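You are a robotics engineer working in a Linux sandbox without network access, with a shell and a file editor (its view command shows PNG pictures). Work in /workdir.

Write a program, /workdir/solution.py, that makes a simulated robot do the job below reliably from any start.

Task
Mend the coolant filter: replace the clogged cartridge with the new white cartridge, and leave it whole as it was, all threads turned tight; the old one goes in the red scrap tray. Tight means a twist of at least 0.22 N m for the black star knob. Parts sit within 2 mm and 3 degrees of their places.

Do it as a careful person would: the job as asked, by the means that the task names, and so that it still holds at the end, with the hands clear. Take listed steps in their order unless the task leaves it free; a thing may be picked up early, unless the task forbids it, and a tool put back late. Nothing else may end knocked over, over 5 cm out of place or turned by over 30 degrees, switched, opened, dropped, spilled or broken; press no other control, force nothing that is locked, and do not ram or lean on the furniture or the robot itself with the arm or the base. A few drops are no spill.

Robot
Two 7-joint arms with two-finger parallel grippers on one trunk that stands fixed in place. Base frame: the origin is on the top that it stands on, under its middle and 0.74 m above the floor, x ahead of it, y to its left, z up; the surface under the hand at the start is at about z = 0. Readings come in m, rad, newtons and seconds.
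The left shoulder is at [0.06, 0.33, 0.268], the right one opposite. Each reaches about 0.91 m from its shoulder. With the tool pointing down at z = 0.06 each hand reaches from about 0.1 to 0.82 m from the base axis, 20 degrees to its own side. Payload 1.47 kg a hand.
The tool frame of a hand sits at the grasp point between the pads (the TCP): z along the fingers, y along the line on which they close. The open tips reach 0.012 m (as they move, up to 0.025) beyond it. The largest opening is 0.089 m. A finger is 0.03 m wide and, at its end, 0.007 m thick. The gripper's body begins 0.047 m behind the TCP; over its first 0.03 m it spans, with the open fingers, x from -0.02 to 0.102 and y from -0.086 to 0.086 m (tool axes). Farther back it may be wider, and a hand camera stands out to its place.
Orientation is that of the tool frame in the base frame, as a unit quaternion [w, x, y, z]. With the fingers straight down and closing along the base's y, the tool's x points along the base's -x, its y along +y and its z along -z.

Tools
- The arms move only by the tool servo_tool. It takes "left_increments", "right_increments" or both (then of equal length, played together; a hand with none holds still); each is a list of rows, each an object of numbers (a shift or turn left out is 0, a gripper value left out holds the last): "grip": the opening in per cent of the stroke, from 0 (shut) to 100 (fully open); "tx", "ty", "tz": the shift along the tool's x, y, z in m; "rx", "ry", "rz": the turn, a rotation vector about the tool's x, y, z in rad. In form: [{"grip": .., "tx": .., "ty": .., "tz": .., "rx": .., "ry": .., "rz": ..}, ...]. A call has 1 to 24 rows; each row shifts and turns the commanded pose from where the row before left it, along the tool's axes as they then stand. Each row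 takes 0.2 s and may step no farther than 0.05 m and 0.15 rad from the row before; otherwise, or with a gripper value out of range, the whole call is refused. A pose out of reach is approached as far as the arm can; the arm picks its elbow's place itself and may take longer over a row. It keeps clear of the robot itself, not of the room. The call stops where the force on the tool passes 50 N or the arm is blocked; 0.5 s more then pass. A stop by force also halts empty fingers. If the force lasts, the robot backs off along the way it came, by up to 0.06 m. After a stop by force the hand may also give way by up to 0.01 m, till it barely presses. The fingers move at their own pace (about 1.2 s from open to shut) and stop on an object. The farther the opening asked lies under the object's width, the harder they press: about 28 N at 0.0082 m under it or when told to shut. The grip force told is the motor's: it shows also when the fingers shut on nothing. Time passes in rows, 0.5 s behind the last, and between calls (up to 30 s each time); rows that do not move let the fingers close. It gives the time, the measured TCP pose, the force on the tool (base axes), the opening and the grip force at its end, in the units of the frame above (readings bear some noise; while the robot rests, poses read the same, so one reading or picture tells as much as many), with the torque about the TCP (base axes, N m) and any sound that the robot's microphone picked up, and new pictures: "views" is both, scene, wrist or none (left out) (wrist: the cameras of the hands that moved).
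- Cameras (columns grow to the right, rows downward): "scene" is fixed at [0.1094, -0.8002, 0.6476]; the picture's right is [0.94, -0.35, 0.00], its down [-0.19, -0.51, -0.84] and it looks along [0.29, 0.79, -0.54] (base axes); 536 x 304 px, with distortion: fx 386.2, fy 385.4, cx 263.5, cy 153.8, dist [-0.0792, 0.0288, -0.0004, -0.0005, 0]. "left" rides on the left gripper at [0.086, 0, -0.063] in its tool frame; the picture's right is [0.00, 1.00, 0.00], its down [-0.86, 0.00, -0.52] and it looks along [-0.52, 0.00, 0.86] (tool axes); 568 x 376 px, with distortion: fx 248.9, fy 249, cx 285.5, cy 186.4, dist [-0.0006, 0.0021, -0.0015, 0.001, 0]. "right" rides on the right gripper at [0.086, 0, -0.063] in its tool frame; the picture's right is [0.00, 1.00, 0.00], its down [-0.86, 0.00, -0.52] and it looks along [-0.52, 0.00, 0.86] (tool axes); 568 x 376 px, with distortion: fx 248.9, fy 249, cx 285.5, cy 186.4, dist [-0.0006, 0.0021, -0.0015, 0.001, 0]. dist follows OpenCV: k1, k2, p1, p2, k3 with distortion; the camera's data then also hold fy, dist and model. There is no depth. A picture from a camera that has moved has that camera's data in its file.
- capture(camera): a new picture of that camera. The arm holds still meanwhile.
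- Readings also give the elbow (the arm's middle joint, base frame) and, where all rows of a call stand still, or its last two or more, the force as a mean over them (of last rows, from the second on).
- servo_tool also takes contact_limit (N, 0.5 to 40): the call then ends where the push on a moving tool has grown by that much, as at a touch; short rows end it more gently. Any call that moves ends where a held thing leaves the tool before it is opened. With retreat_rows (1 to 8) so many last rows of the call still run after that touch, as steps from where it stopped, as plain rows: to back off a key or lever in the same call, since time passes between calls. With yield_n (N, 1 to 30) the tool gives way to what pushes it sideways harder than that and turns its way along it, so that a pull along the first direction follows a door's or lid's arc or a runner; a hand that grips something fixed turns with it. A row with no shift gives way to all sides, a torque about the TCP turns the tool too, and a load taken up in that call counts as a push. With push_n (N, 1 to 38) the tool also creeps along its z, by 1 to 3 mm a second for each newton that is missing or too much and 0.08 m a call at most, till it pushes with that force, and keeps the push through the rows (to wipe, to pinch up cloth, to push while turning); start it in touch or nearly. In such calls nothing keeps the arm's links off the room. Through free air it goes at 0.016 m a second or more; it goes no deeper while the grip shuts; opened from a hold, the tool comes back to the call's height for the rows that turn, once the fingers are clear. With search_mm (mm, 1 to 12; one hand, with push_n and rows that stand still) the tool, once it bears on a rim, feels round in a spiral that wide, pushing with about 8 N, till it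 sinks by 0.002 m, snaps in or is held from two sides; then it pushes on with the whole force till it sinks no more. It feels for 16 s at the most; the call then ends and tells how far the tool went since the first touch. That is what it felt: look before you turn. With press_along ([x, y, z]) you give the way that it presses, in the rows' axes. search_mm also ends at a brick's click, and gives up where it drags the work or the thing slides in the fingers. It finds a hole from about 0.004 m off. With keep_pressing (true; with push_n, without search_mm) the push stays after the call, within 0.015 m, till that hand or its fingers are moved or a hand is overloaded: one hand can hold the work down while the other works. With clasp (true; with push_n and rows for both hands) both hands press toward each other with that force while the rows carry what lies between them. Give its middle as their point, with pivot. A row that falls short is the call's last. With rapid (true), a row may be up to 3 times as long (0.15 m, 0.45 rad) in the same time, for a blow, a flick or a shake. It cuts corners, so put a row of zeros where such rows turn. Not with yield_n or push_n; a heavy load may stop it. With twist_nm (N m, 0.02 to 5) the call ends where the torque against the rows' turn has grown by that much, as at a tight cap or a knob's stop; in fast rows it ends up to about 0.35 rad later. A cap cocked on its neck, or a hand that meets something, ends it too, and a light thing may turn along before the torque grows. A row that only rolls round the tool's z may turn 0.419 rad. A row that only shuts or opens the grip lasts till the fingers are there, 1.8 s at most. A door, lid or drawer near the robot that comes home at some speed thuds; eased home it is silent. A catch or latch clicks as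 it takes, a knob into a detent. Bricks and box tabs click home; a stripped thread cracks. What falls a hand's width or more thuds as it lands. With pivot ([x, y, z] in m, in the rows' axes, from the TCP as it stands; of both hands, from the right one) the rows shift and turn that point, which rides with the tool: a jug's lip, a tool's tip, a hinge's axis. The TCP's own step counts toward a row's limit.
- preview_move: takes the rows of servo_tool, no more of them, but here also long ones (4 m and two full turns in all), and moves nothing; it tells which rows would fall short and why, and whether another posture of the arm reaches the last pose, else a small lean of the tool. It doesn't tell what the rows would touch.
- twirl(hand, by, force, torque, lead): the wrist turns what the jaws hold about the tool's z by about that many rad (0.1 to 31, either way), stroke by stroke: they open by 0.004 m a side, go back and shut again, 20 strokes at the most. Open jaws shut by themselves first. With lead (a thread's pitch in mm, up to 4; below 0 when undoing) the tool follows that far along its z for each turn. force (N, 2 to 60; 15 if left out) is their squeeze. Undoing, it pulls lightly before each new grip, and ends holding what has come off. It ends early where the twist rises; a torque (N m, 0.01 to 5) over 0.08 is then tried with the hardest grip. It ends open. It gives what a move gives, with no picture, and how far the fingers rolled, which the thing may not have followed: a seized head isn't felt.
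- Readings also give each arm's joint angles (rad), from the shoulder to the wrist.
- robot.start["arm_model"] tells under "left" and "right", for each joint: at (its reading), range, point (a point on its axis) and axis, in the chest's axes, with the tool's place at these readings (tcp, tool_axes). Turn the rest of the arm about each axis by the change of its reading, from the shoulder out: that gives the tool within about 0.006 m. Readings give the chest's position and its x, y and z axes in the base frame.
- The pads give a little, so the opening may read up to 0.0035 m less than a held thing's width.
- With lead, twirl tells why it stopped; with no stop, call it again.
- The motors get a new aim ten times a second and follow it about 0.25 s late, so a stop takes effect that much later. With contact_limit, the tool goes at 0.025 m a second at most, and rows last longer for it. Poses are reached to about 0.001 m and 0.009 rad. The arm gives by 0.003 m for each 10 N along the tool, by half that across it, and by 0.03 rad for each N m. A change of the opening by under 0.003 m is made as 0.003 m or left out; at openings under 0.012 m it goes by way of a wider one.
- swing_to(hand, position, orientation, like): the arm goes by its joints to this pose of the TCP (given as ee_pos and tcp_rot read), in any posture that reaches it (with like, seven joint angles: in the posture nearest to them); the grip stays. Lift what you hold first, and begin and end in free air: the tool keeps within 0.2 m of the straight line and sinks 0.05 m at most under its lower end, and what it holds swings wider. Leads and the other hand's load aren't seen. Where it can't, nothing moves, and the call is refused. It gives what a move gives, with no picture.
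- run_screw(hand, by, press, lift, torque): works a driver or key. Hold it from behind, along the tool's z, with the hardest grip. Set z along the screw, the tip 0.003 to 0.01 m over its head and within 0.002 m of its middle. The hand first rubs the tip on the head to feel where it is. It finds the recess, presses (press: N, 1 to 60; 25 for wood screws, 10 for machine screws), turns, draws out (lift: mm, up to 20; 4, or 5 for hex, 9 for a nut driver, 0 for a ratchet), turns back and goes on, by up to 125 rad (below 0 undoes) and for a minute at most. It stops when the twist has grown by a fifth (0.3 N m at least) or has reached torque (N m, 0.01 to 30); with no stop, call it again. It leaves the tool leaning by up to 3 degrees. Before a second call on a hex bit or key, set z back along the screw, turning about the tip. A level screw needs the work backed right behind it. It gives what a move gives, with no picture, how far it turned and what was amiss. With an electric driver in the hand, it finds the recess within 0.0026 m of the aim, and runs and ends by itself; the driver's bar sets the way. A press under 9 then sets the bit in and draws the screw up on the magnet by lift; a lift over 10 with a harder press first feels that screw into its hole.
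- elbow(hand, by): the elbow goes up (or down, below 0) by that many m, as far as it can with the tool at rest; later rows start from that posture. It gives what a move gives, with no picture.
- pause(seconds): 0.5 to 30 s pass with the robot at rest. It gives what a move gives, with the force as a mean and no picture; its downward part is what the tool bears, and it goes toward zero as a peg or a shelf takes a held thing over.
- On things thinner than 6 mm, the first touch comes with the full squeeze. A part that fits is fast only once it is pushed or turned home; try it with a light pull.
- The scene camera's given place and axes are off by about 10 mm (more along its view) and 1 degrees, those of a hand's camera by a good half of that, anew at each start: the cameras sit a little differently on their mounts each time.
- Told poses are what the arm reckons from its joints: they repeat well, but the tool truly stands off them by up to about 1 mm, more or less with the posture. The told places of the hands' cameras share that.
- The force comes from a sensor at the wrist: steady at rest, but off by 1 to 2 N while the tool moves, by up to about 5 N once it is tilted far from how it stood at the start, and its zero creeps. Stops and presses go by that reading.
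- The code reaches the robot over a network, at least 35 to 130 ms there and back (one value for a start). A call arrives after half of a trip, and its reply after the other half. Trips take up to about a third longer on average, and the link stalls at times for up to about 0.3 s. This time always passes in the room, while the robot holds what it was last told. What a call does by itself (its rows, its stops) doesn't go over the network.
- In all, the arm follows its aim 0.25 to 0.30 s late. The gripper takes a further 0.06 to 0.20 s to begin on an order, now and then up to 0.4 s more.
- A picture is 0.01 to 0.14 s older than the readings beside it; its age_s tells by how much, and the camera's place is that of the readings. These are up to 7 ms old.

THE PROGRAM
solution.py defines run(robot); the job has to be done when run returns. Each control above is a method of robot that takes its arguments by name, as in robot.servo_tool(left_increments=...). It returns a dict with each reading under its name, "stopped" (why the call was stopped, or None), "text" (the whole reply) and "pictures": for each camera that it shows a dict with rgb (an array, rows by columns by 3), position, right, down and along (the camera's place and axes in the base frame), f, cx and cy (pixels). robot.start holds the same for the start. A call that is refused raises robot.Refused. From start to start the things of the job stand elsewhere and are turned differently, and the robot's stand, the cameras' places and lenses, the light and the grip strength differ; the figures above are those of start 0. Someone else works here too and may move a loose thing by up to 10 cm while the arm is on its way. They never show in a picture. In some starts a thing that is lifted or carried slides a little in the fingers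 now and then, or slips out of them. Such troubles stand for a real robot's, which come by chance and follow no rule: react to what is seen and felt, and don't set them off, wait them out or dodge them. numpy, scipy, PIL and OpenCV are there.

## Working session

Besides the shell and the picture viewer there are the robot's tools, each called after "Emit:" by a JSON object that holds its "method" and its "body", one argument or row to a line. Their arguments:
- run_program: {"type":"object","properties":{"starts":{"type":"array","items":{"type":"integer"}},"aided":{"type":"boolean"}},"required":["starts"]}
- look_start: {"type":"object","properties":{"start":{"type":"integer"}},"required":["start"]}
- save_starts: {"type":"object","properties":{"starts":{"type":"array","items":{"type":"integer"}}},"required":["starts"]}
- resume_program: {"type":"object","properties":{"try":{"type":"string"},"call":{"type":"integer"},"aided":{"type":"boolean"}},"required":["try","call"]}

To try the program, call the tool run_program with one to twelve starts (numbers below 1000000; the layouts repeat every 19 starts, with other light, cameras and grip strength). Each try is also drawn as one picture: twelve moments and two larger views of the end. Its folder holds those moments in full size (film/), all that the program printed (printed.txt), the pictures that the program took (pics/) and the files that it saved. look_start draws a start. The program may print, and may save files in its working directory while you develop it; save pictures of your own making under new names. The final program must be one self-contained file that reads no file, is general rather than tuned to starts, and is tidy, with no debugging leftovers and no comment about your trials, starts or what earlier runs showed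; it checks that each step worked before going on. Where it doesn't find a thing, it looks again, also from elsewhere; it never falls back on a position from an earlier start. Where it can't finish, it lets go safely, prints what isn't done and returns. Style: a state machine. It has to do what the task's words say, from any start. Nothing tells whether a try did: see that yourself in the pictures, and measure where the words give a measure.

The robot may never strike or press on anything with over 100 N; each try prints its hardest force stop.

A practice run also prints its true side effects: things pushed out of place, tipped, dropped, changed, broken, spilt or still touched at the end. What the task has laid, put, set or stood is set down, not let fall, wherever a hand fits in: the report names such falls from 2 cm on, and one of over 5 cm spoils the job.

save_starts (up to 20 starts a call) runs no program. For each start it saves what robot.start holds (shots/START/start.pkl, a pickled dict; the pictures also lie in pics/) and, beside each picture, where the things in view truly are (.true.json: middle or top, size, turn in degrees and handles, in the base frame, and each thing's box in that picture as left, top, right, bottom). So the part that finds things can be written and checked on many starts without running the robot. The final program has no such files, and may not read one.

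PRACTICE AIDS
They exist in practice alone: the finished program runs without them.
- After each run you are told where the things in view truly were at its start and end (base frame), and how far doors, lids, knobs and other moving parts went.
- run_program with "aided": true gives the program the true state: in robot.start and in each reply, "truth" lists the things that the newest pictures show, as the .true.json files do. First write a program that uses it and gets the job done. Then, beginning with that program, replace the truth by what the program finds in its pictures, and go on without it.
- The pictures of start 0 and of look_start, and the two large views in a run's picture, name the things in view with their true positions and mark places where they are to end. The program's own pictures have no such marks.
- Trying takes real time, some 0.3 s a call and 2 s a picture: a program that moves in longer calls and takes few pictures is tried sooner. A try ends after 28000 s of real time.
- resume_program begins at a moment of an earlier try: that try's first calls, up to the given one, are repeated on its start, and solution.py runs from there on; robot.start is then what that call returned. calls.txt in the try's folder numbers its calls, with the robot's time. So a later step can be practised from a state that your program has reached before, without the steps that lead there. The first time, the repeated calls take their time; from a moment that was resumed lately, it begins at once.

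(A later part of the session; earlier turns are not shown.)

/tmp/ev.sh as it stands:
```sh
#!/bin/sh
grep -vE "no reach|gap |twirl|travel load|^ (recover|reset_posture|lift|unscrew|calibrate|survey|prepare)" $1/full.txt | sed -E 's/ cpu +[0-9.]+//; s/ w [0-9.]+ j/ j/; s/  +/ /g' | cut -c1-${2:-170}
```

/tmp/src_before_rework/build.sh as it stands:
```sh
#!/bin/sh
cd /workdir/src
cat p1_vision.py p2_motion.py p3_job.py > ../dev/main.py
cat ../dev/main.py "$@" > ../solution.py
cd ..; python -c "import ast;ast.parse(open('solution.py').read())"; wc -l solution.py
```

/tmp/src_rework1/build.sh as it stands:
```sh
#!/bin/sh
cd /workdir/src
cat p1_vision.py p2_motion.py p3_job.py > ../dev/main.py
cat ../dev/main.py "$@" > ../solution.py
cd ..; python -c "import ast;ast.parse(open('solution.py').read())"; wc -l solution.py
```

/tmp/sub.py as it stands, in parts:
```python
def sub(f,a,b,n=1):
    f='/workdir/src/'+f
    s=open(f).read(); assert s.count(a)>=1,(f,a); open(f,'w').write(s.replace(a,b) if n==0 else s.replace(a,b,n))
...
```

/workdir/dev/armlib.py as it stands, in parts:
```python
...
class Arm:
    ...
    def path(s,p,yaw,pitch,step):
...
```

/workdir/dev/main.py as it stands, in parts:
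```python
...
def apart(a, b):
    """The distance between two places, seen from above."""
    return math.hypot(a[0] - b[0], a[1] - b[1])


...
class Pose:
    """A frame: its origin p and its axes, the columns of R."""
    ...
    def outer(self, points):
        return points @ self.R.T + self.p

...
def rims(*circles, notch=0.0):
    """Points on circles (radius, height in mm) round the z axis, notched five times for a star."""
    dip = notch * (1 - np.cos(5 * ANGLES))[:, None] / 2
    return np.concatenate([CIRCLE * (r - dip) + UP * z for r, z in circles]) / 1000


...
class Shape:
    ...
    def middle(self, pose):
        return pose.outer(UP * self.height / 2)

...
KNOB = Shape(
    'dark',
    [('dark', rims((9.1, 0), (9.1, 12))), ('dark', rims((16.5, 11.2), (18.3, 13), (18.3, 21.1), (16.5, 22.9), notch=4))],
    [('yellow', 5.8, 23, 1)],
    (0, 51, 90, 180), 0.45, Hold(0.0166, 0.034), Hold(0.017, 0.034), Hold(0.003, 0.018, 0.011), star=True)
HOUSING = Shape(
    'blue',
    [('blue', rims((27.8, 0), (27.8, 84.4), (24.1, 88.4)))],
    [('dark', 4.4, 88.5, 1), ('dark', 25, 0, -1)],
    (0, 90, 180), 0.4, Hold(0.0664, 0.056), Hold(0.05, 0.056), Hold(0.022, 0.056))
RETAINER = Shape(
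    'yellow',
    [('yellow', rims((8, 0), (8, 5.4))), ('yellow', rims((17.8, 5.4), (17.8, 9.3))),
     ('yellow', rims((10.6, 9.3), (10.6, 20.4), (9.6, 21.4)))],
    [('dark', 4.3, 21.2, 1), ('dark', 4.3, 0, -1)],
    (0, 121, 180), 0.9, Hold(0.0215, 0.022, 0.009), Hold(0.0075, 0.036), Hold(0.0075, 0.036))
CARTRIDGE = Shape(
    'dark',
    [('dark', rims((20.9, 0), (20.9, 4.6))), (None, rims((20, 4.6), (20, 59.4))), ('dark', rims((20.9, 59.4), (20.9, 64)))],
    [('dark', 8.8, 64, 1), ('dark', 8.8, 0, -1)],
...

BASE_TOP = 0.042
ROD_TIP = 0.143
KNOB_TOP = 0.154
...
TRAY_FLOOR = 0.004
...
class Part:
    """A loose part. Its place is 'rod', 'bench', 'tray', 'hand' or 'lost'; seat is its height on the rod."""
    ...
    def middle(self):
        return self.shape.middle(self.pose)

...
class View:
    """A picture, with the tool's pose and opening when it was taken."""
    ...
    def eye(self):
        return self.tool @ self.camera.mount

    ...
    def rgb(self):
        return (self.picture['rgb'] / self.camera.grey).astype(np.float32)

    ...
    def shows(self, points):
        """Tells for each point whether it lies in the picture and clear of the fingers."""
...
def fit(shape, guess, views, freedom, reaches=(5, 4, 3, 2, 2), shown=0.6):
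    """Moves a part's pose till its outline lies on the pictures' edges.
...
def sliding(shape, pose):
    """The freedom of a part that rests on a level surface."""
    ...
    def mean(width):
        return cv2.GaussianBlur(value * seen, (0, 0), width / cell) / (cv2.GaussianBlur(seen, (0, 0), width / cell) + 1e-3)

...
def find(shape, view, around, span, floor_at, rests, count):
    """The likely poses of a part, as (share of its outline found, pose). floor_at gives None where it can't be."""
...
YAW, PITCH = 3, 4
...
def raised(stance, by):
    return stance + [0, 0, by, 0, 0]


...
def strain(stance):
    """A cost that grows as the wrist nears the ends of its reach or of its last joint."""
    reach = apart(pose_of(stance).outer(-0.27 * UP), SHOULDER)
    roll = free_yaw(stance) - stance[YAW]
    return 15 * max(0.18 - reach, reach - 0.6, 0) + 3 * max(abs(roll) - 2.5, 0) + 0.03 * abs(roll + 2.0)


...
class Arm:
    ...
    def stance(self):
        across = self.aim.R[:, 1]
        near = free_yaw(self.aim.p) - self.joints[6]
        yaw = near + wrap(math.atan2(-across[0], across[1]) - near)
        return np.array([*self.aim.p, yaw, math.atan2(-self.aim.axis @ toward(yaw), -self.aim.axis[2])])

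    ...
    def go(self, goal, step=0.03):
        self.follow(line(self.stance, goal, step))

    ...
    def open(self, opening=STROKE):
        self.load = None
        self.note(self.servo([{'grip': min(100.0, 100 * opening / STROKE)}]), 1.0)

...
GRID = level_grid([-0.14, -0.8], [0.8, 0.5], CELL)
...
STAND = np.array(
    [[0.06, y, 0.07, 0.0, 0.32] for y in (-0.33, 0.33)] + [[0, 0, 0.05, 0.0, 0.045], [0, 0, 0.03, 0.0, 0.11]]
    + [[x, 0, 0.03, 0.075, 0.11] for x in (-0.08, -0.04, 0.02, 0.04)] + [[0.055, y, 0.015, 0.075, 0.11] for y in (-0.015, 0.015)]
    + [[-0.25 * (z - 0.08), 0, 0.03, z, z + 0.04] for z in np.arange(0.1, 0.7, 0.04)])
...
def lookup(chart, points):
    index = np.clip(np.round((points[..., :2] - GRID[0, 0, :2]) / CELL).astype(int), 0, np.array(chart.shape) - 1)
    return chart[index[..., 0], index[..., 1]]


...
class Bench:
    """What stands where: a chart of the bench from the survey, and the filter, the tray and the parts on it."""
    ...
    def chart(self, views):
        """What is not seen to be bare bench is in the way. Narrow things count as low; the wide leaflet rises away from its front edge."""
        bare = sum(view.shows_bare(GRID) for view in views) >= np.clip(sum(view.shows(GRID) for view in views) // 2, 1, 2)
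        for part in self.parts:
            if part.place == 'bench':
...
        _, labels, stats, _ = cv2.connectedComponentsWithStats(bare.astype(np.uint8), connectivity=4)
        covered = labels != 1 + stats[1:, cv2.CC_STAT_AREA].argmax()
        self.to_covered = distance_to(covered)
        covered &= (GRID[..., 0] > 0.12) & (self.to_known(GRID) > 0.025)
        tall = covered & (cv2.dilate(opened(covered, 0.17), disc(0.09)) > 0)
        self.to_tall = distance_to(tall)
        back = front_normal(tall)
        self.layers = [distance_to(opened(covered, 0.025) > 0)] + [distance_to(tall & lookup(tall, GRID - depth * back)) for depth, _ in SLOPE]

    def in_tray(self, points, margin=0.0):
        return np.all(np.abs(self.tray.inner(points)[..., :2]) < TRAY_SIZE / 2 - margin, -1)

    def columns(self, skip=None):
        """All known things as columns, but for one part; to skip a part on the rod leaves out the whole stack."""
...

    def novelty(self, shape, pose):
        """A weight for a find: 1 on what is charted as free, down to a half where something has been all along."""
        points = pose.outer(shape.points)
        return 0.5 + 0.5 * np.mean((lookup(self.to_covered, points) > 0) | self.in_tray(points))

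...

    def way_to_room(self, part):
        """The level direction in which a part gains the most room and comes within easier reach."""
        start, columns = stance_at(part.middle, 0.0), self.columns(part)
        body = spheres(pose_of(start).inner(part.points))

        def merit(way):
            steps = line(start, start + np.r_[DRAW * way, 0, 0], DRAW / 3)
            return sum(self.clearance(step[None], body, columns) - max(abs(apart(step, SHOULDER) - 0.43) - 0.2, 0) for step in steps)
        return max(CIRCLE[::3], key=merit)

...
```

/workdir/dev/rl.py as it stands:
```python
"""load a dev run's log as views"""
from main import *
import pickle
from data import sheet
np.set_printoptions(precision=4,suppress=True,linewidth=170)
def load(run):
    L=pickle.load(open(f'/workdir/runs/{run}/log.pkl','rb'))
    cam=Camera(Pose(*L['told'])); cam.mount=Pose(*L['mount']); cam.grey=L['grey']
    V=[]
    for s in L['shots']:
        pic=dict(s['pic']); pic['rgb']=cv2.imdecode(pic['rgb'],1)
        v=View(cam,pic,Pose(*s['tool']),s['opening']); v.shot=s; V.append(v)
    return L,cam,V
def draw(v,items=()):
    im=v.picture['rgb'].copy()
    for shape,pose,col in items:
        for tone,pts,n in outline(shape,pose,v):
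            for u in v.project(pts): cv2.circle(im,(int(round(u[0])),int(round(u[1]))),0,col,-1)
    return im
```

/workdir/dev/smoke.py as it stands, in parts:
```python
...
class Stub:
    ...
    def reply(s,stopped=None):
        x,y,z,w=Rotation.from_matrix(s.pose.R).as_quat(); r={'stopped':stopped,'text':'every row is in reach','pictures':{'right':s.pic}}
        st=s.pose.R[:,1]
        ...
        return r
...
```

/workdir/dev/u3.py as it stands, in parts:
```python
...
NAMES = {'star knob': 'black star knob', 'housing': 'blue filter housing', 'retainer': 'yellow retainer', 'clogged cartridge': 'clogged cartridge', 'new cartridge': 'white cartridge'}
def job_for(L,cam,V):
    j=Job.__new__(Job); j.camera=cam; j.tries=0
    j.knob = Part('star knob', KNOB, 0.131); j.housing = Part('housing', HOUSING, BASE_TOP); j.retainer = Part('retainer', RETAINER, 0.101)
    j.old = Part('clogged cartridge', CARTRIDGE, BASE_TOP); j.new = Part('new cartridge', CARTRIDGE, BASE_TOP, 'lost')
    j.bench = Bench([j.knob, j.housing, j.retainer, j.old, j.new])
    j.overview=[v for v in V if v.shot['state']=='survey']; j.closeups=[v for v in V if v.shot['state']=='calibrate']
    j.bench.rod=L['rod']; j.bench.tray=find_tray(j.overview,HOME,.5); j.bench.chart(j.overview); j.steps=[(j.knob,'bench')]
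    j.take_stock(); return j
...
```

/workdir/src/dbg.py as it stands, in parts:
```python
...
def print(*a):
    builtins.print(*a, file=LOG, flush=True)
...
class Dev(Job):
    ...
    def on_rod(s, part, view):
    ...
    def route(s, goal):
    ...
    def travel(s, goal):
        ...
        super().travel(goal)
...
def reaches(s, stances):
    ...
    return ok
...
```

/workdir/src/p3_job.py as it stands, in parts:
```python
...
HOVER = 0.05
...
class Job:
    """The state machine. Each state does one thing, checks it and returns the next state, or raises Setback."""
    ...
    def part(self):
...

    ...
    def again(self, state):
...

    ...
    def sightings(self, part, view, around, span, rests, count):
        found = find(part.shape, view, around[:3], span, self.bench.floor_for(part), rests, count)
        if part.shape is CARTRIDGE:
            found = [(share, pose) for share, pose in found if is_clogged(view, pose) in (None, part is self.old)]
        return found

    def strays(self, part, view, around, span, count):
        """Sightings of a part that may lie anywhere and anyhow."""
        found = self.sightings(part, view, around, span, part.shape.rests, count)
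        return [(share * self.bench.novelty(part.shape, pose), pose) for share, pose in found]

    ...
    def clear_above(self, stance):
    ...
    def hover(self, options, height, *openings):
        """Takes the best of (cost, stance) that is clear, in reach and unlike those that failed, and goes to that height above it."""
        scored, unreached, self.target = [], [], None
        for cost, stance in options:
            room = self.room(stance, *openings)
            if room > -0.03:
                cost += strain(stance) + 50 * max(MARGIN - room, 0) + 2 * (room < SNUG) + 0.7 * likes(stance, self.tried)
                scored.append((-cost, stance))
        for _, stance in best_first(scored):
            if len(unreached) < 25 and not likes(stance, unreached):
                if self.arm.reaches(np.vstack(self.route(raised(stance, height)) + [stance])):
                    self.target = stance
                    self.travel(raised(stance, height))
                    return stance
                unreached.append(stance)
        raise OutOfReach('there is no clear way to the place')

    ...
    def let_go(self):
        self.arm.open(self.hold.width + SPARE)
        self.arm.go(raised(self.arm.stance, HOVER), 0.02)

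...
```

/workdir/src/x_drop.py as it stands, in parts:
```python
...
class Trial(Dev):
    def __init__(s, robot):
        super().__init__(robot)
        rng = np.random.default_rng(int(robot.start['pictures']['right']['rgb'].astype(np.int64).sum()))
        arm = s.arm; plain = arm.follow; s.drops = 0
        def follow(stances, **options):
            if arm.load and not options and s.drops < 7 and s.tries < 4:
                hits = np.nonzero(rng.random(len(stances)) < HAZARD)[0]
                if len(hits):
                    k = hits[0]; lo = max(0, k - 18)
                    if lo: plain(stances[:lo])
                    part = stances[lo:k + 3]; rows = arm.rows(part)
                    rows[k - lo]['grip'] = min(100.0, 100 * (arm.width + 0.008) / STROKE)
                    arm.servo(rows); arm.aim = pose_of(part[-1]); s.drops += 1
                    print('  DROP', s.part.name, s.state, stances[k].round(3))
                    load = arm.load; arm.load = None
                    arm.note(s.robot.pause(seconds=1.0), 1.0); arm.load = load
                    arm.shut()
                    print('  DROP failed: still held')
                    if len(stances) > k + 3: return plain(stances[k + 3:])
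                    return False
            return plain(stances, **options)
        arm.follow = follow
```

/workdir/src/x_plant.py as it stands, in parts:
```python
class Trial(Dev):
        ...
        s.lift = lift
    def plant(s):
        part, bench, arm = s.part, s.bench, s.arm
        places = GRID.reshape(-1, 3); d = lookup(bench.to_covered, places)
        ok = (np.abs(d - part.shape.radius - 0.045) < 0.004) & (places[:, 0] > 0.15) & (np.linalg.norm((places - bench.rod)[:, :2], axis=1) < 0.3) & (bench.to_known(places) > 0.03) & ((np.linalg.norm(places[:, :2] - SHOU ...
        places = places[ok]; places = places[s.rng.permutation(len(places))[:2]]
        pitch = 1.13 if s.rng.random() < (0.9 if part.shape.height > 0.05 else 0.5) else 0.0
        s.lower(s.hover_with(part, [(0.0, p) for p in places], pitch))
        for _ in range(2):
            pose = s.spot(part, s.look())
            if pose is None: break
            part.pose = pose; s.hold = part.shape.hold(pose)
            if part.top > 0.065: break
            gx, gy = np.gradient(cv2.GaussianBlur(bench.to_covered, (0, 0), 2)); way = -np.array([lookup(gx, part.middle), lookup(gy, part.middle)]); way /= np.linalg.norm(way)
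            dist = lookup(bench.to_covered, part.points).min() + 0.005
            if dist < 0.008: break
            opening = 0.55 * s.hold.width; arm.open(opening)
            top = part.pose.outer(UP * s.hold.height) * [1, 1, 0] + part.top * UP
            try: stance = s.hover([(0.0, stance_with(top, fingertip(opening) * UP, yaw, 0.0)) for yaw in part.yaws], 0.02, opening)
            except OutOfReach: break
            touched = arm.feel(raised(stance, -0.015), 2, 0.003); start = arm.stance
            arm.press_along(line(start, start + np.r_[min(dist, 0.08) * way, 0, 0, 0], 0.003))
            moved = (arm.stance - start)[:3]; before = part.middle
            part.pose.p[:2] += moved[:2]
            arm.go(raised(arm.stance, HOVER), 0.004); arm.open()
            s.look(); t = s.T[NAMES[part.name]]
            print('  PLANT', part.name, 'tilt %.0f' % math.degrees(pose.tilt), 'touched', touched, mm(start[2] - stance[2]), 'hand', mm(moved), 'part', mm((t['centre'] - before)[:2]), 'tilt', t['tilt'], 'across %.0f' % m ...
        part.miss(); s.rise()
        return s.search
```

```bash
cd /workdir/runs; for r in 62 58 63; do echo == $r; /tmp/ev.sh 026_start$r 150 | sed -n '9,$p' | grep -vE "regauge|on_rod|tray #|^ (insert|check_seat|check_knob|tighten|finish)" | grep -B3 -A6 -E "DRAW|^[a-z]|room -|room [01]$|TIGHT" | sed -E 's/ j \[.*//' ; done | head -190
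```

```text
== 62
 plant star knob t 315 [ 0.266 -0.027 0.072 -1.07 0.223]
star knob: it slipped out of the fingers
 locate star knob t 323 [ 0.266 -0.027 0.25 -1.07 0.223]
 ranked 1.71 [ 0.261 -0.029 0.011] tilt 0.0 err [0.9, -0.2, -0.6] true tilt 0
 search star knob t 345 [ 0.264 -0.023 0.24 -4.357 0.349]
 hover [ 0.261 -0.029 0.031 -0.027 0. ] room 21
 spot #24 [0.279 0.056 0.011] tilt 0.0 err [-0.1, 0.2, -0.6] true tilt 0 share 0.79
 hover [0.279 0.056 0.031 0.063 0. ] room 14
--
 plant retainer t 552 [ 0.333 0.012 0.25 -0.002 0.003]
 ranked 1.67 [0.334 0.012 0.011] tilt 0.0 err [0.9, -0.6, -0.3] true tilt 0
 search retainer t 572 [ 0.334 0.013 0.24 -4.345 0.348]
 hover [ 0.333 0.013 0.039 -0.942 -0.26 ] room -1
 spot #43 [0.333 0.013 0.011] tilt 0.0 err [0.5, 0.4, -0.3] true tilt 0 share 0.95
 locate retainer t 586 [ 0.333 0.013 0.089 -0.943 -0.26 ]
 travel TIGHT [8, 22, -4] z [12, 14, 17, 17, 17, 17, 17, 17, 17, 17, 17, 17, 17, 17, 17, 17, 17, 17, 17, 17, 15, 12, 10, 7]
 hover [ 0.337 0.016 0.05 -2.513 0.4 ] room -7
 DRAW retainer [0.333 0.013 0.011] hand [-21.2, 29.1]
 draw_clear retainer t 609 [ 0.311 0.052 0.1 -2.515 0.398]
 hover [ 0.312 0.043 0.036 -0.942 0. ] room 22
 spot #44 [0.309 0.049 0.011] tilt 0.0 err [0.6, -0.2, -0.3] true tilt 0 share 0.94
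 locate retainer t 619 [ 0.312 0.043 0.086 -0.942 0. ]
 hover [ 0.309 0.049 0.036 -0.942 0. ] room 26
 grasp retainer t 625 [ 0.309 0.049 0.036 -0.942 -0. ]
--
 plant clogged cartridge t 718 [ 0.4 -0.333 0.25 -1.596 0.001]
 ranked 1.56 [ 0.398 -0.333 0.02 ] tilt 90.2 err [0.4, -1.2, -0.6] true tilt 90
 search clogged cartridge t 736 [ 0.401 -0.333 0.24 -5.248 0.35 ]
 travel TIGHT [58, 40, -9] z [24, 24, 24, 24, 24, 24, 24, 24, 24, 24, 24, 24, 24, 24, 24, 24, 24, 24, 24, 24, 24, 24, 24, 24, 24, 24, 24, 24, 24, 24, 
 hover [ 0.398 -0.331 0.034 -1.6 0. ] room -22
 spot #55 [ 0.399 -0.333 0.021] tilt 90.1 err [0.6, -0.7, -0.4] true tilt 90 share 0.72
 locate clogged cartridge t 759 [ 0.399 -0.331 0.084 -1.601 -0. ]
 hover [ 0.4 -0.329 0.066 -5.256 0. ] room 3
 DRAW clogged cartridge [ 0.399 -0.333 0.021] hand [-34.2, 11.1]
 draw_clear clogged cartridge t 780 [ 0.357 -0.316 0.116 -5.253 0.002]
 hover [ 0.364 -0.326 0.033 -1.591 0.5 ] room 6
 spot #56 NONE true [0.379, -0.32, 0.021] tilt 90 
 locate clogged cartridge t 792 [ 0.364 -0.326 0.083 -1.592 0.5 ]
clogged cartridge: it is not where it was expected
 locate clogged cartridge t 801 [ 0.364 -0.326 0.25 -1.593 0.5 ]
 ranked 1.66 [ 0.379 -0.321 0.02 ] tilt 90.9 err [0.3, -1.2, -0.7] true tilt 90
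 search clogged cartridge t 822 [ 0.365 -0.322 0.24 -5.414 0.349]
 hover [ 0.379 -0.332 0.026 -1.586 1.13 ] room -8
 spot #60 [ 0.379 -0.321 0.02 ] tilt 91.2 err [-0.4, -0.8, -0.7] true tilt 90 share 0.75
 locate clogged cartridge t 844 [ 0.379 -0.332 0.076 -1.586 1.13 ]
 hover [ 0.379 -0.321 0.067 -1.591 0. ] room 17
 DRAW clogged cartridge [ 0.379 -0.321 0.02 ] hand [-34.2, 11.1]
 draw_clear clogged cartridge t 862 [ 0.336 -0.307 0.115 -1.591 -0.003]
 hover [ 0.344 -0.311 0.034 -1.591 0.26 ] room 15
 spot #61 [ 0.336 -0.303 0.02 ] tilt 91.1 err [-0.1, 3.6, -0.8] true tilt 90 share 0.61
 hover [ 0.336 -0.301 0.034 -1.582 0. ] room 15
 spot #62 [ 0.336 -0.303 0.021] tilt 90.1 err [0.4, 4.3, -0.1] true tilt 90 share 0.59
 locate clogged cartridge t 868 [ 0.336 -0.301 0.084 -1.584 -0. ]
--
 plant new cartridge t 968 [ 0.371 0.034 0.25 -0.291 -0. ]
 ranked 1.57 [0.37 0.037 0.021] tilt 89.9 err [1.4, -0.4, -0.2] true tilt 90
 search new cartridge t 991 [ 0.37 0.037 0.24 -4.374 0.347]
 travel TIGHT [16, 16, -11] z [24, 24, 24, 24, 24, 24, 24, 24, 24, 24, 24, 24, 24, 24, 24, 24, 24, 21, 19, 16, 13, 10, 8]
 hover [ 0.36 0.04 0.027 -3.433 1.13 ] room -11
 spot #75 [0.369 0.037 0.021] tilt 90.7 err [0.0, 0.4, -0.0] true tilt 90 share 0.83
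 locate new cartridge t 1014 [ 0.36 0.039 0.077 -3.433 1.131]
 hover [ 0.368 0.038 0.07 -3.431 0.8 ] room 4
 DRAW new cartridge [0.369 0.037 0.021] hand [-11.1, 34.2]
 draw_clear new cartridge t 1028 [ 0.355 0.081 0.116 -3.428 0.801]
 hover [ 0.353 0.073 0.033 -3.431 0.5 ] room 21
 spot #76 [0.357 0.078 0.021] tilt 89.3 err [-0.3, 0.3, -0.3] true tilt 90 share 0.94
 locate new cartridge t 1032 [ 0.353 0.073 0.084 -3.43 0.5 ]
 hover [ 0.355 0.079 0.034 -3.467 0.26 ] room 17
 grasp new cartridge t 1039 [ 0.355 0.079 0.034 -3.469 0.26 ]
== 58
 plant star knob t 338 [ 0.395 -0.18 0.25 -0.624 -0.006]
 ranked 1.30 [ 0.389 -0.181 0.011] tilt 0.0 err [-0.0, 0.4, -0.6] true tilt 0
 search star knob t 354 [ 0.389 -0.181 0.24 -4.816 0.351]
 travel TIGHT [48, 43, 0] z [24, 24, 24, 24, 24, 24, 24, 24, 24, 24, 24, 24, 24, 24, 24, 24, 24, 24, 24, 24, 24, 24, 24, 24, 24, 24, 24, 24, 24, 24, 2
 hover [ 0.389 -0.181 0.031 -0.625 0. ] room -14
 spot #27 [ 0.345 -0.098 0.011] tilt 0.0 err [0.6, 0.4, -0.6] true tilt 0 share 0.63
 hover [ 0.345 -0.098 0.031 -0.636 0. ] room 28
 spot #28 [ 0.345 -0.098 0.011] tilt 0.0 err [0.5, 0.2, -0.6] true tilt 0 share 0.77
 locate star knob t 392 [ 0.345 -0.098 0.081 -0.635 0. ]
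 hover [ 0.345 -0.098 0.031 -0.628 0. ] room 28
 grasp star knob t 399 [ 0.345 -0.098 0.031 -0.63 0.001]
--
 ranked 1.70 [ 0.172 -0.268 0.026] tilt 89.8 err [-0.5, 0.1, -2.2] true tilt 90
 search housing t 469 [ 0.287 -0.203 0.24 -4.734 0.35 ]
 locate housing t 473 [ 0.287 -0.203 0.24 -4.734 0.35 ]
housing: there is no clear way to the place
 locate housing t 488 [ 0.27 -0.1 0.38 0.002 -0.002]
 ranked 1.54 [ 0.171 -0.268 0.026] tilt 89.4 err [-0.9, 0.2, -2.2] true tilt 90
 search housing t 507 [ 0.287 -0.203 0.24 -4.833 0.349]
 locate housing t 507 [ 0.287 -0.203 0.24 -4.833 0.349]
 hover [ 0.179 -0.279 0.082 -0.956 0.8 ] room 17
 DRAW housing [ 0.171 -0.268 0.026] hand [29.1, 21.2]
 draw_clear housing t 536 [ 0.215 -0.252 0.133 -0.955 0.803]
 hover [ 0.21 -0.26 0.031 -0.956 1.13 ] room 38
 spot #39 [ 0.187 -0.257 0.027] tilt 89.3 err [0.7, 0.1, -1.4] true tilt 90 share 0.98
 hover [ 0.196 -0.27 0.032 -0.952 1.13 ] room 24
 spot #40 [ 0.187 -0.257 0.027] tilt 89.2 err [0.7, 0.2, -1.3] true tilt 90 share 0.98
 locate housing t 542 [ 0.196 -0.27 0.082 -0.952 1.129]
== 63
 hover [ 0.342 0.124 0.031 -0.319 0. ] room 16
 grasp star knob t 390 [ 0.342 0.124 0.031 -0.319 0.001]
 set_down star knob t 395 [ 0.362 -0.114 0.116 -0.63 0.006]
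star knob: it slipped out of the fingers
 locate star knob t 402 [ 0.363 -0.114 0.25 -0.63 0.005]
 ranked 1.55 [ 0.281 -0.136 0.011] tilt 180.0 err [-0.7, -0.5, -0.5] true tilt 180
 search star knob t 419 [ 0.362 -0.114 0.24 -4.721 0.351]
 hover [ 0.281 -0.139 0.042 -4.717 -0.5 ] room 6
 spot #32 [ 0.282 -0.137 0.011] tilt 180.0 err [-0.1, -0.6, -0.5] true tilt 180 share 0.52
 locate star knob t 438 [ 0.281 -0.139 0.092 -4.716 -0.501]
--
 hover [ 0.478 -0.265 0.025 -0.942 1.068] room 20
 spot #34 NONE true [0.456, -0.248, 0.017] tilt 90 
 set_down star knob t 463 [ 0.478 -0.265 0.075 -0.943 1.068]
star knob: it is not where it was set down
 locate star knob t 472 [ 0.478 -0.265 0.25 -0.943 1.068]
 ranked 1.85 [ 0.456 -0.247 0.019] tilt 88.4 err [0.3, 0.9, 1.6] true tilt 90
 search star knob t 491 [ 0.46 -0.24 0.24 -5.219 0.352]
 hover [ 0.45 -0.236 0.031 -1.07 -0.5 ] room 24
 spot #38 [ 0.455 -0.246 0.018] tilt 89.5 err [-1.1, 2.5, 1.2] true tilt 90 share 0.80
 locate star knob t 511 [ 0.45 -0.236 0.081 -1.071 -0.5 ]
--
 hover [ 0.327 -0.203 0.066 -0.628 0. ] room 72
 grasp new cartridge t 879 [ 0.327 -0.203 0.066 -0.628 -0. ]
 plant new cartridge t 892 [ 0.389 0.172 0.084 -2.501 1.126]
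new cartridge: stopped in row 2 (right hand): the arm was blocked; the commanded pose is now the measured one
 hover [ 0.321 -0.221 0.066 -0.628 0. ] room 71
 spot #72 [ 0.32 -0.22 0.032] tilt 0.0 err [-0.5, 0.4, 0.0] true tilt 0 share 0.85
 set_down new cartridge t 916 [ 0.321 -0.22 0.117 -0.622 -0.002]
 hover [ 0.32 -0.22 0.066 -0.628 0. ] room 72
 spot #73 [ 0.321 -0.22 0.032] tilt 0.0 err [-0.3, 0.5, 0.0] true tilt 0 share 0.87
 locate new cartridge t 918 [ 0.32 -0.22 0.116 -0.629 -0. ]
```

```bash
cd /workdir/runs; grep -B4 -A3 "was blocked" 026_start63/full.txt | cut -c1-330; grep -n "blocked" -B3 026_start63/calls.txt | cut -c1-250; cd ../dev; cat > u12.py <<'E'
from u3 import *
ims=[]
for run,i in [a.split(':') for a in sys.argv[1:]]:
    L,cam,V=load(run); v=V[int(i)]; s=v.shot; shape={'star knob':KNOB,'housing':HOUSING,'retainer':RETAINER}.get(s['part'],CARTRIDGE)
    t=next((t for t in s['truth'] if t['name']==NAMES[s['part']]),None)
    pose=Pose(*s['pose']); sh,p=fit(shape,pose,[v],sliding(shape,pose))
    f=find(shape,v,shape.middle(pose),.15,lambda p:0.0,shape.rests,4)
    print(run,i,t and (t['centre'],t['tilt']),'stay %.2f'%sh,shape.middle(p).round(3),[(round(a,2),shape.middle(b).round(3).tolist(),round(math.degrees(b.tilt))) for a,b in f[:3]])
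    ims.append(draw(v,[(shape,p,(255,0,0))]+[(shape,b,(0,255,0)) for a,b in f[:1]]))
while len(ims)%2: ims.append(ims[0]*0)
cv2.imwrite('/tmp/a.png',np.vstack([np.hstack(ims[k:k+2]) for k in range(0,len(ims),2)])[...,::-1])
E
python u12.py 026_start62:56 026_start62:62 026_start63:34 026_start63:32 026_start57:41 026_start58:27
```

```text
 grasp       new cartridge     t   879 cpu  0.2 [ 0.327 -0.203  0.066 -0.628 -0.   ] w 0.0409 j [0.3, -0.3, 0.2, 2.8, 0.1, 0.6, -2.1]
 lift        new cartridge     t   880 cpu  0.0 [ 0.327 -0.203  0.091 -0.627 -0.   ] w 0.0409 j [0.3, -0.4, 0.2, 2.8, 0.1, 0.7, -2.1]
      travel load [75, 23, 22] z [9, 9, 9, 9, 9, 9, 9, 10, 10, 10, 12, 12, 12, 12, 12, 12, 12, 12, 10, 10, 10, 10, 10, 10, 10, 10, 10, 10, 9, 9, 9, 12, 12, 10, 7]
 plant       new cartridge     t   892 cpu  0.3 [ 0.389  0.172  0.084 -2.501  1.126] w 0.0409 j [1.6, 0.8, -0.4, 2.3, 0.6, -0.9, 0.2]
new cartridge: stopped in row 2 (right hand): the arm was blocked; the commanded pose is now the measured one
 recover     new cartridge     t   900 cpu  0.0 [ 0.389  0.172  0.25  -2.501  1.127] w 0.0409 j [1.9, 0.3, -0.6, 2.3, 1.0, -0.6, -0.4]
      travel load [104, 23, 79] z [25, 25, 22, 19, 16, 13, 10, 10, 10, 10, 10, 10, 10, 10, 10, 12, 12, 12, 12, 12, 12, 12, 12, 12, 10, 10, 10, 9, 9, 9, 9, 9, 9, 9, 9, 9]
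      hover [ 0.321 -0.221  0.066 -0.628  0.   ] room 71
026_start62 56 ([0.379, -0.32, 0.021], 90) stay 0.32 [ 0.366 -0.321  0.021] [(0.46, [0.394, -0.336, 0.021], 90), (0.45, [0.394, -0.336, 0.021], 90), (0.44, [0.252, -0.188, 0.021], 91)]
026_start62 62 ([0.336, -0.307, 0.021], 90) stay 0.59 [ 0.336 -0.303  0.021] [(0.59, [0.336, -0.303, 0.021], 90), (0.58, [0.336, -0.302, 0.021], 90), (0.37, [0.342, -0.304, 0.022], 87)]
026_start63 34 ([0.456, -0.248, 0.017], 90) stay 0.31 [ 0.462 -0.239  0.018] [(0.6, [0.431, -0.082, 0.014], 52), (0.59, [0.348, -0.211, 0.019], 89), (0.57, [0.431, -0.081, 0.014], 52)]
026_start63 32 ([0.282, -0.136, 0.012], 180) stay 0.53 [ 0.282 -0.137  0.011] [(0.52, [0.371, -0.152, 0.019], 88), (0.51, [0.371, -0.152, 0.018], 89), (0.49, [0.366, -0.16, 0.014], 51)]
026_start57 41 ([0.318, -0.132, 0.02], 90) stay 0.27 [ 0.323 -0.124  0.021] [(0.41, [0.311, -0.133, 0.021], 88), (0.41, [0.311, -0.133, 0.021], 92), (0.36, [0.324, -0.136, 0.021], 87)]
026_start58 27 ([0.344, -0.098, 0.012], 0) stay 0.17 [ 0.389 -0.182  0.011] [(0.69, [0.452, -0.169, 0.018], 87), (0.63, [0.345, -0.098, 0.011], 0), (0.55, [0.451, -0.169, 0.018], 88)]
```

View /tmp/a.png

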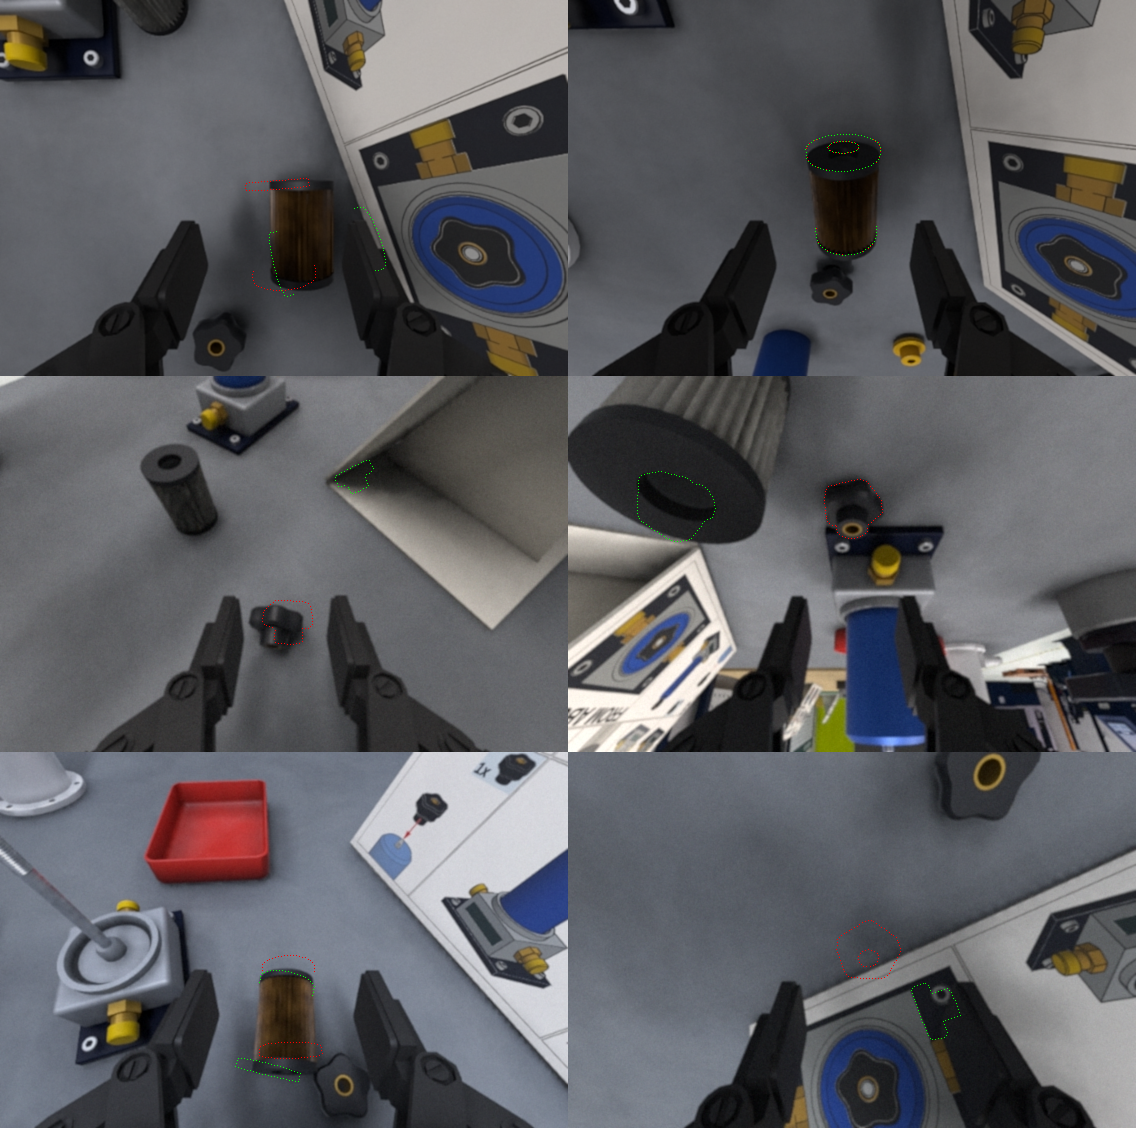

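```bash
cd /workdir; cat > /tmp/ed5.py <<'E'
exec(open('/tmp/sub.py').read())
sub(V, '''
BASE_TOP = 0.042''', '''CLOGGED = replace(CARTRIDGE, pieces=[('dark', rims((20.7, 0), (20.7, 64)))])

BASE_TOP = 0.042''')
sub(J, "Part('clogged cartridge', CARTRIDGE", "Part('clogged cartridge', CLOGGED")
sub(J, "        if part.shape is CARTRIDGE:\n", "        if part in (self.old, self.new):\n")
sub(J, "        self.arm.go(raised(self.arm.stance, HOVER), 0.02)", "        self.arm.go(self.clear_above(raised(self.arm.stance, HOVER)), 0.02)")
sub(J, '''                if self.arm.reaches(np.vstack(self.route(raised(stance, height)) + [stance])):
                    self.target = stance
                    self.travel(raised(stance, height))
''', '''                above = self.clear_above(raised(stance, height))
                if self.arm.reaches(np.vstack(self.route(above) + [stance])):
                    self.target = stance
                    self.travel(above)
''')
sub(M, '''    """A cost that grows as the wrist nears the ends of its reach or of its last joint."""''', '''    """A cost that grows as the wrist nears the ends of its reach or of its last joint, or bends backward."""''')
sub(M, '''    return 15 * max(0.18 - reach, reach - 0.6, 0) + 3 * max(abs(roll) - 2.5, 0) + 0.03 * abs(roll + 2.0)''', '''    bend = stance[PITCH] * math.cos(roll)
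    return 15 * max(0.18 - reach, reach - 0.6, 0) + 3 * max(abs(roll) - 2.5, 0) + 0.03 * abs(roll + 2.0) + 2.5 * max(bend - 0.4, 0)''')
a=open('/workdir/src/'+M).read()
i=a.index('    def novelty(self'); k=a.index('    def way_to_room(self')
a=a[:i]+'''    def loose(self, skip):
        return [part for part in self.parts if part is not skip and part.place in ('bench', 'tray')]

    def novelty(self, part, pose):
        """A weight for a find: 1 on what is charted as free, less where something else is known to be."""
        points = pose.outer(part.shape.points)
        taken = any(apart(other.middle, part.shape.middle(pose)) < other.shape.radius + 0.005 for other in self.loose(part))
        return 0.5 if taken else 0.5 + 0.5 * np.mean((lookup(self.to_covered, points) > 0) | self.in_tray(points))

    def floor_for(self, part):
        """A function that gives the height on which the part would rest at a place, or None if it can't be there."""
        taken = [(column[:2], column[2]) for column in STAND if column[3] == 0] + [(self.rod, 0.04)]
        taken += [(twin.middle, twin.shape.radius) for twin in self.loose(part) if twin.shape.height == part.shape.height]

        def floor_at(place):
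            if lookup(self.to_tall, place) < -0.02 or any(apart(place, middle) < radius for middle, radius in taken):
                return None
            return TRAY_FLOOR if self.tray is not None and self.in_tray(place) else 0.0
        return floor_at

'''+a[k:]
open('/workdir/src/'+M,'w').write(a)
sub(M, '''        for part in self.parts:
            if part is not skip and part.place in ('bench', 'tray'):
                columns.append([*part.middle[:2], np.linalg.norm((part.points - part.middle)[:, :2], axis=1).max(), 0.0, part.top])
''', '''        for part in self.loose(skip):
            columns.append([*part.middle[:2], np.linalg.norm((part.points - part.middle)[:, :2], axis=1).max(), 0.0, part.top])
''')
sub(M, '''        for part in self.parts:
            if part.place == 'bench':
                bare |= np.linalg.norm((GRID - part.middle)[..., :2], axis=2) < part.shape.radius + 0.015
''', '''        for part in self.loose():
            bare |= np.linalg.norm((GRID - part.middle)[..., :2], axis=2) < part.shape.radius + 0.015
''')
sub(M, "def loose(self, skip):", "def loose(self, skip=None):")
sub(J, "self.bench.novelty(part.shape, pose)", "self.bench.novelty(part, pose)")
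E
python /tmp/ed5.py; src/build.sh dbg.py x_plant.py; cd dev; sed -i "s/Part('clogged cartridge', CARTRIDGE/Part('clogged cartridge', CLOGGED/" u3.py; cat > u13.py <<'E'
from u3 import *
import collections
R=collections.defaultdict(list)
runs=sorted(os.path.basename(r) for p in('019','020','022','025','026') for r in glob.glob('/workdir/runs/%s_*'%p))[int(sys.argv[1])::2]
for run in runs:
    if not os.path.exists(f'/workdir/runs/{run}/log.pkl'): continue
    L,cam,V=load(run); n=collections.Counter()
    for i,v in enumerate(V):
        s=v.shot; t=next((t for t in s['truth'] if t['name']=='clogged cartridge'),None)
        if not t or s['part']!='clogged cartridge' or s['state'] not in('locate','search','discard','plant','set_down','grasp'): continue
        c=np.array(t['centre'])
        if c[2]>.045 and apart(c,L['rod'])>.005 or c[2]>.08 or not v.shows(c[None])[0] or np.linalg.norm(c-v.eye.p)>.4: continue
        key=('rod' if c[2]>.045 else 'tray' if s['state']=='discard' else 'bench', 'lying' if 45<t['tilt']<135 else 'up', 'far' if s['state']=='search' else 'near')
        n[key]+=1
        if n[key]>5: continue
        floor=BASE_TOP if key[0]=='rod' else .004 if key[0]=='tray' else 0.
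        row=[]
        for shape in (CARTRIDGE,CLOGGED):
            if key[0]=='rod':
                j=Job.__new__(Job); j.bench=Bench([]); j.bench.rod=L['rod']; p=j.on_rod(Part('c',shape,.042),v)
                f=[] if p is None else [fit(replace(shape,marks=[]),p,[v],sliding(shape,p)*.01,(2,))]
            else: f=find(shape,v,c+[.01,.01,0],.08,lambda p:floor,shape.rests,3)
            row+=[f[0][0],1e3*np.linalg.norm(shape.middle(f[0][1])-c)] if f else [0,99]
        R[key].append(row)
pickle.dump(dict(R),open('/tmp/r%s.pkl'%sys.argv[1],'wb'))
E
python u13.py 0 & python u13.py 1; wait; cat > /tmp/sum13.py <<'E'
import pickle,numpy as np,collections
R=collections.defaultdict(list)
for k in'01':
    for a,b in pickle.load(open(f'/tmp/r{k}.pkl','rb')).items(): R[a]+=b
for k in sorted(R):
    a=np.array(R[k]); print(k,len(a),' | '.join('ok %d share p10/med %.2f %.2f err med/p90 %.1f %.1f'%(((a[:,i]>.6)&(a[:,i+1]<6)).sum(),np.percentile(a[:,i],10),np.median(a[:,i]),np.median(a[:,i+1]),np.percentile(a[:,i+1],90)) for i in range(0,a.shape[1],2)))
E
python /tmp/sum13.py
```

```text
1681 solution.py
('bench', 'lying', 'far') 30 ok 29 share p10/med 0.77 0.82 err med/p90 1.2 4.0 | ok 22 share p10/med 0.62 0.71 err med/p90 4.3 100.0
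('bench', 'lying', 'near') 32 ok 21 share p10/med 0.51 0.67 err med/p90 3.2 5.8 | ok 16 share p10/med 0.51 0.68 err med/p90 3.4 19.6
('bench', 'up', 'far') 8 ok 6 share p10/med 0.62 0.81 err med/p90 4.1 69.2 | ok 8 share p10/med 0.73 0.93 err med/p90 1.1 4.1
('bench', 'up', 'near') 6 ok 4 share p10/med 0.51 0.74 err med/p90 0.5 22.9 | ok 5 share p10/med 0.55 0.79 err med/p90 0.4 6.4
('rod', 'up', 'near') 36 ok 36 share p10/med 0.73 0.79 err med/p90 0.7 1.1 | ok 36 share p10/med 0.80 0.82 err med/p90 0.6 1.0
('tray', 'lying', 'near') 14 ok 11 share p10/med 0.50 0.79 err med/p90 1.4 33.9 | ok 12 share p10/med 0.68 0.86 err med/p90 1.3 6.1
('tray', 'up', 'near') 54 ok 54 share p10/med 0.79 0.83 err med/p90 0.7 1.5 | ok 54 share p10/med 0.91 0.95 err med/p90 0.6 1.5
```

```bash
cd /workdir/dev; python - <<'E'
s=open('u13.py').read()
s=s.replace("for shape in (CARTRIDGE,CLOGGED):","for shape in SH:").replace("R=collections.defaultdict(list)","""R=collections.defaultdict(list)
P=CARTRIDGE.pieces
def tone(self,name):
    red, green, blue = np.moveaxis(self.rgb, -1, 0)
    if name=='brown': return 0.6*(green-blue)/(green+blue+0.1)
    if name=='brown2': return np.minimum(red-blue,2*(green-blue))
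    return {'dark': -self.rgb.max(2), 'blue': blue - red, 'yellow': green - blue}[name]
View.tone=tone
SH=[replace(CARTRIDGE,pieces=[P[0],(t,P[1][1]),P[2]]) for t in ('yellow','brown')]""")
open('u14.py','w').write(s)
E
python u14.py 0 & python u14.py 1; wait; python /tmp/sum13.py
```

```text
('bench', 'lying', 'far') 30 ok 30 share p10/med 0.73 0.80 err med/p90 1.2 3.9 | ok 18 share p10/med 0.51 0.62 err med/p90 1.5 4.4
('bench', 'lying', 'near') 32 ok 22 share p10/med 0.52 0.64 err med/p90 1.7 4.7 | ok 18 share p10/med 0.51 0.63 err med/p90 1.4 5.3
('bench', 'up', 'far') 8 ok 5 share p10/med 0.57 0.69 err med/p90 1.2 4.1 | ok 6 share p10/med 0.58 0.69 err med/p90 1.2 4.1
('bench', 'up', 'near') 6 ok 4 share p10/med 0.43 0.70 err med/p90 0.5 5.9 | ok 4 share p10/med 0.47 0.72 err med/p90 0.5 6.0
('rod', 'up', 'near') 36 ok 35 share p10/med 0.65 0.71 err med/p90 0.7 1.0 | ok 35 share p10/med 0.67 0.72 err med/p90 0.7 1.1
('tray', 'lying', 'near') 14 ok 12 share p10/med 0.54 0.71 err med/p90 1.4 3.3 | ok 11 share p10/med 0.54 0.72 err med/p90 1.3 3.1
('tray', 'up', 'near') 54 ok 54 share p10/med 0.65 0.70 err med/p90 0.7 1.5 | ok 54 share p10/med 0.70 0.74 err med/p90 0.7 1.5
```

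```bash
cd /workdir; python - <<'E'
exec(open('/tmp/sub.py').read())
sub(V, '''CLOGGED = replace(CARTRIDGE, pieces=[('dark', rims((20.7, 0), (20.7, 64)))])
''', '')
sub(J, "Part('clogged cartridge', CLOGGED", "Part('clogged cartridge', CARTRIDGE")
sub(J, "        if part in (self.old, self.new):\n", "        if part.shape is CARTRIDGE:\n")
sub(M, "if twin.shape.height == part.shape.height]", "if twin.shape is part.shape]")
sub('x_plant.py', "    def plant(s):", "    def again(s, state):\n        return super().again(state) if s.arm.reply['t'] < 2200 else s.give_up\n    def plant(s):")
sub('x_drop.py', "        arm.follow = follow\n", "        arm.follow = follow\n    def again(s, state):\n        return super().again(state) if s.arm.reply['t'] < 2200 else s.give_up\n")
E
sed -i "s/Part('clogged cartridge', CLOGGED/Part('clogged cartridge', CARTRIDGE/" dev/u3.py; sed -n '/^BASE_TOP/,+1p;/^CARTRIDGE/,+7p' src/p1_vision.py; src/build.sh dbg.py x_drop.py; cd dev; python smoke.py | tail -12
```

```text
CARTRIDGE = Shape(
    'dark',
    [('dark', rims((20.9, 0), (20.9, 4.6))), (None, rims((20, 4.6), (20, 59.4))), ('dark', rims((20.9, 59.4), (20.9, 64)))],
    [('dark', 8.8, 64, 1), ('dark', 8.8, 0, -1)],
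    (0, 90), 0.45, Hold(0.052, 0.041), Hold(0.034, 0.041), Hold(0.012, 0.041))

BASE_TOP = 0.042
BASE_TOP = 0.042
ROD_TIP = 0.143
ROD_TIP = 0.143
1666 solution.py
star knob 0 grasp pitch 0.0 release 0.0 -> rest 0 0 hover cpu 0.1
star knob 51 grasp pitch 0.26 release 0.89 -> rest 0 0 hover cpu 0.1
star knob 90 grasp pitch 0.26 release 1.13 -> rest 0 0 hover cpu 0.1
star knob 180 grasp pitch -0.5 release 1.07 -> rest 90 90 hover cpu 0.3
housing 0 grasp pitch 0.0 release 0.0 -> rest 0 0 hover cpu 0.2
housing 90 grasp pitch 0.26 release -0.0 -> rest 90 90 hover cpu 0.1
housing 180 grasp pitch -0.5 release 1.07 -> rest 90 90 hover cpu 0.3
retainer 0 grasp pitch 0.0 release 0.0 -> rest 0 0 hover cpu 0.2
retainer 121 grasp pitch 0.26 release 1.13 -> rest 0 0 hover cpu 0.1
retainer 180 grasp pitch 0.0 release 1.03 -> rest 121 121 hover cpu 0.3
clogged cartridge 0 grasp pitch 0.0 release 0.0 -> rest 0 0 hover cpu 0.2
clogged cartridge 90 grasp pitch 0.0 release 1.13 -> rest 0 0 hover cpu 0.0
```

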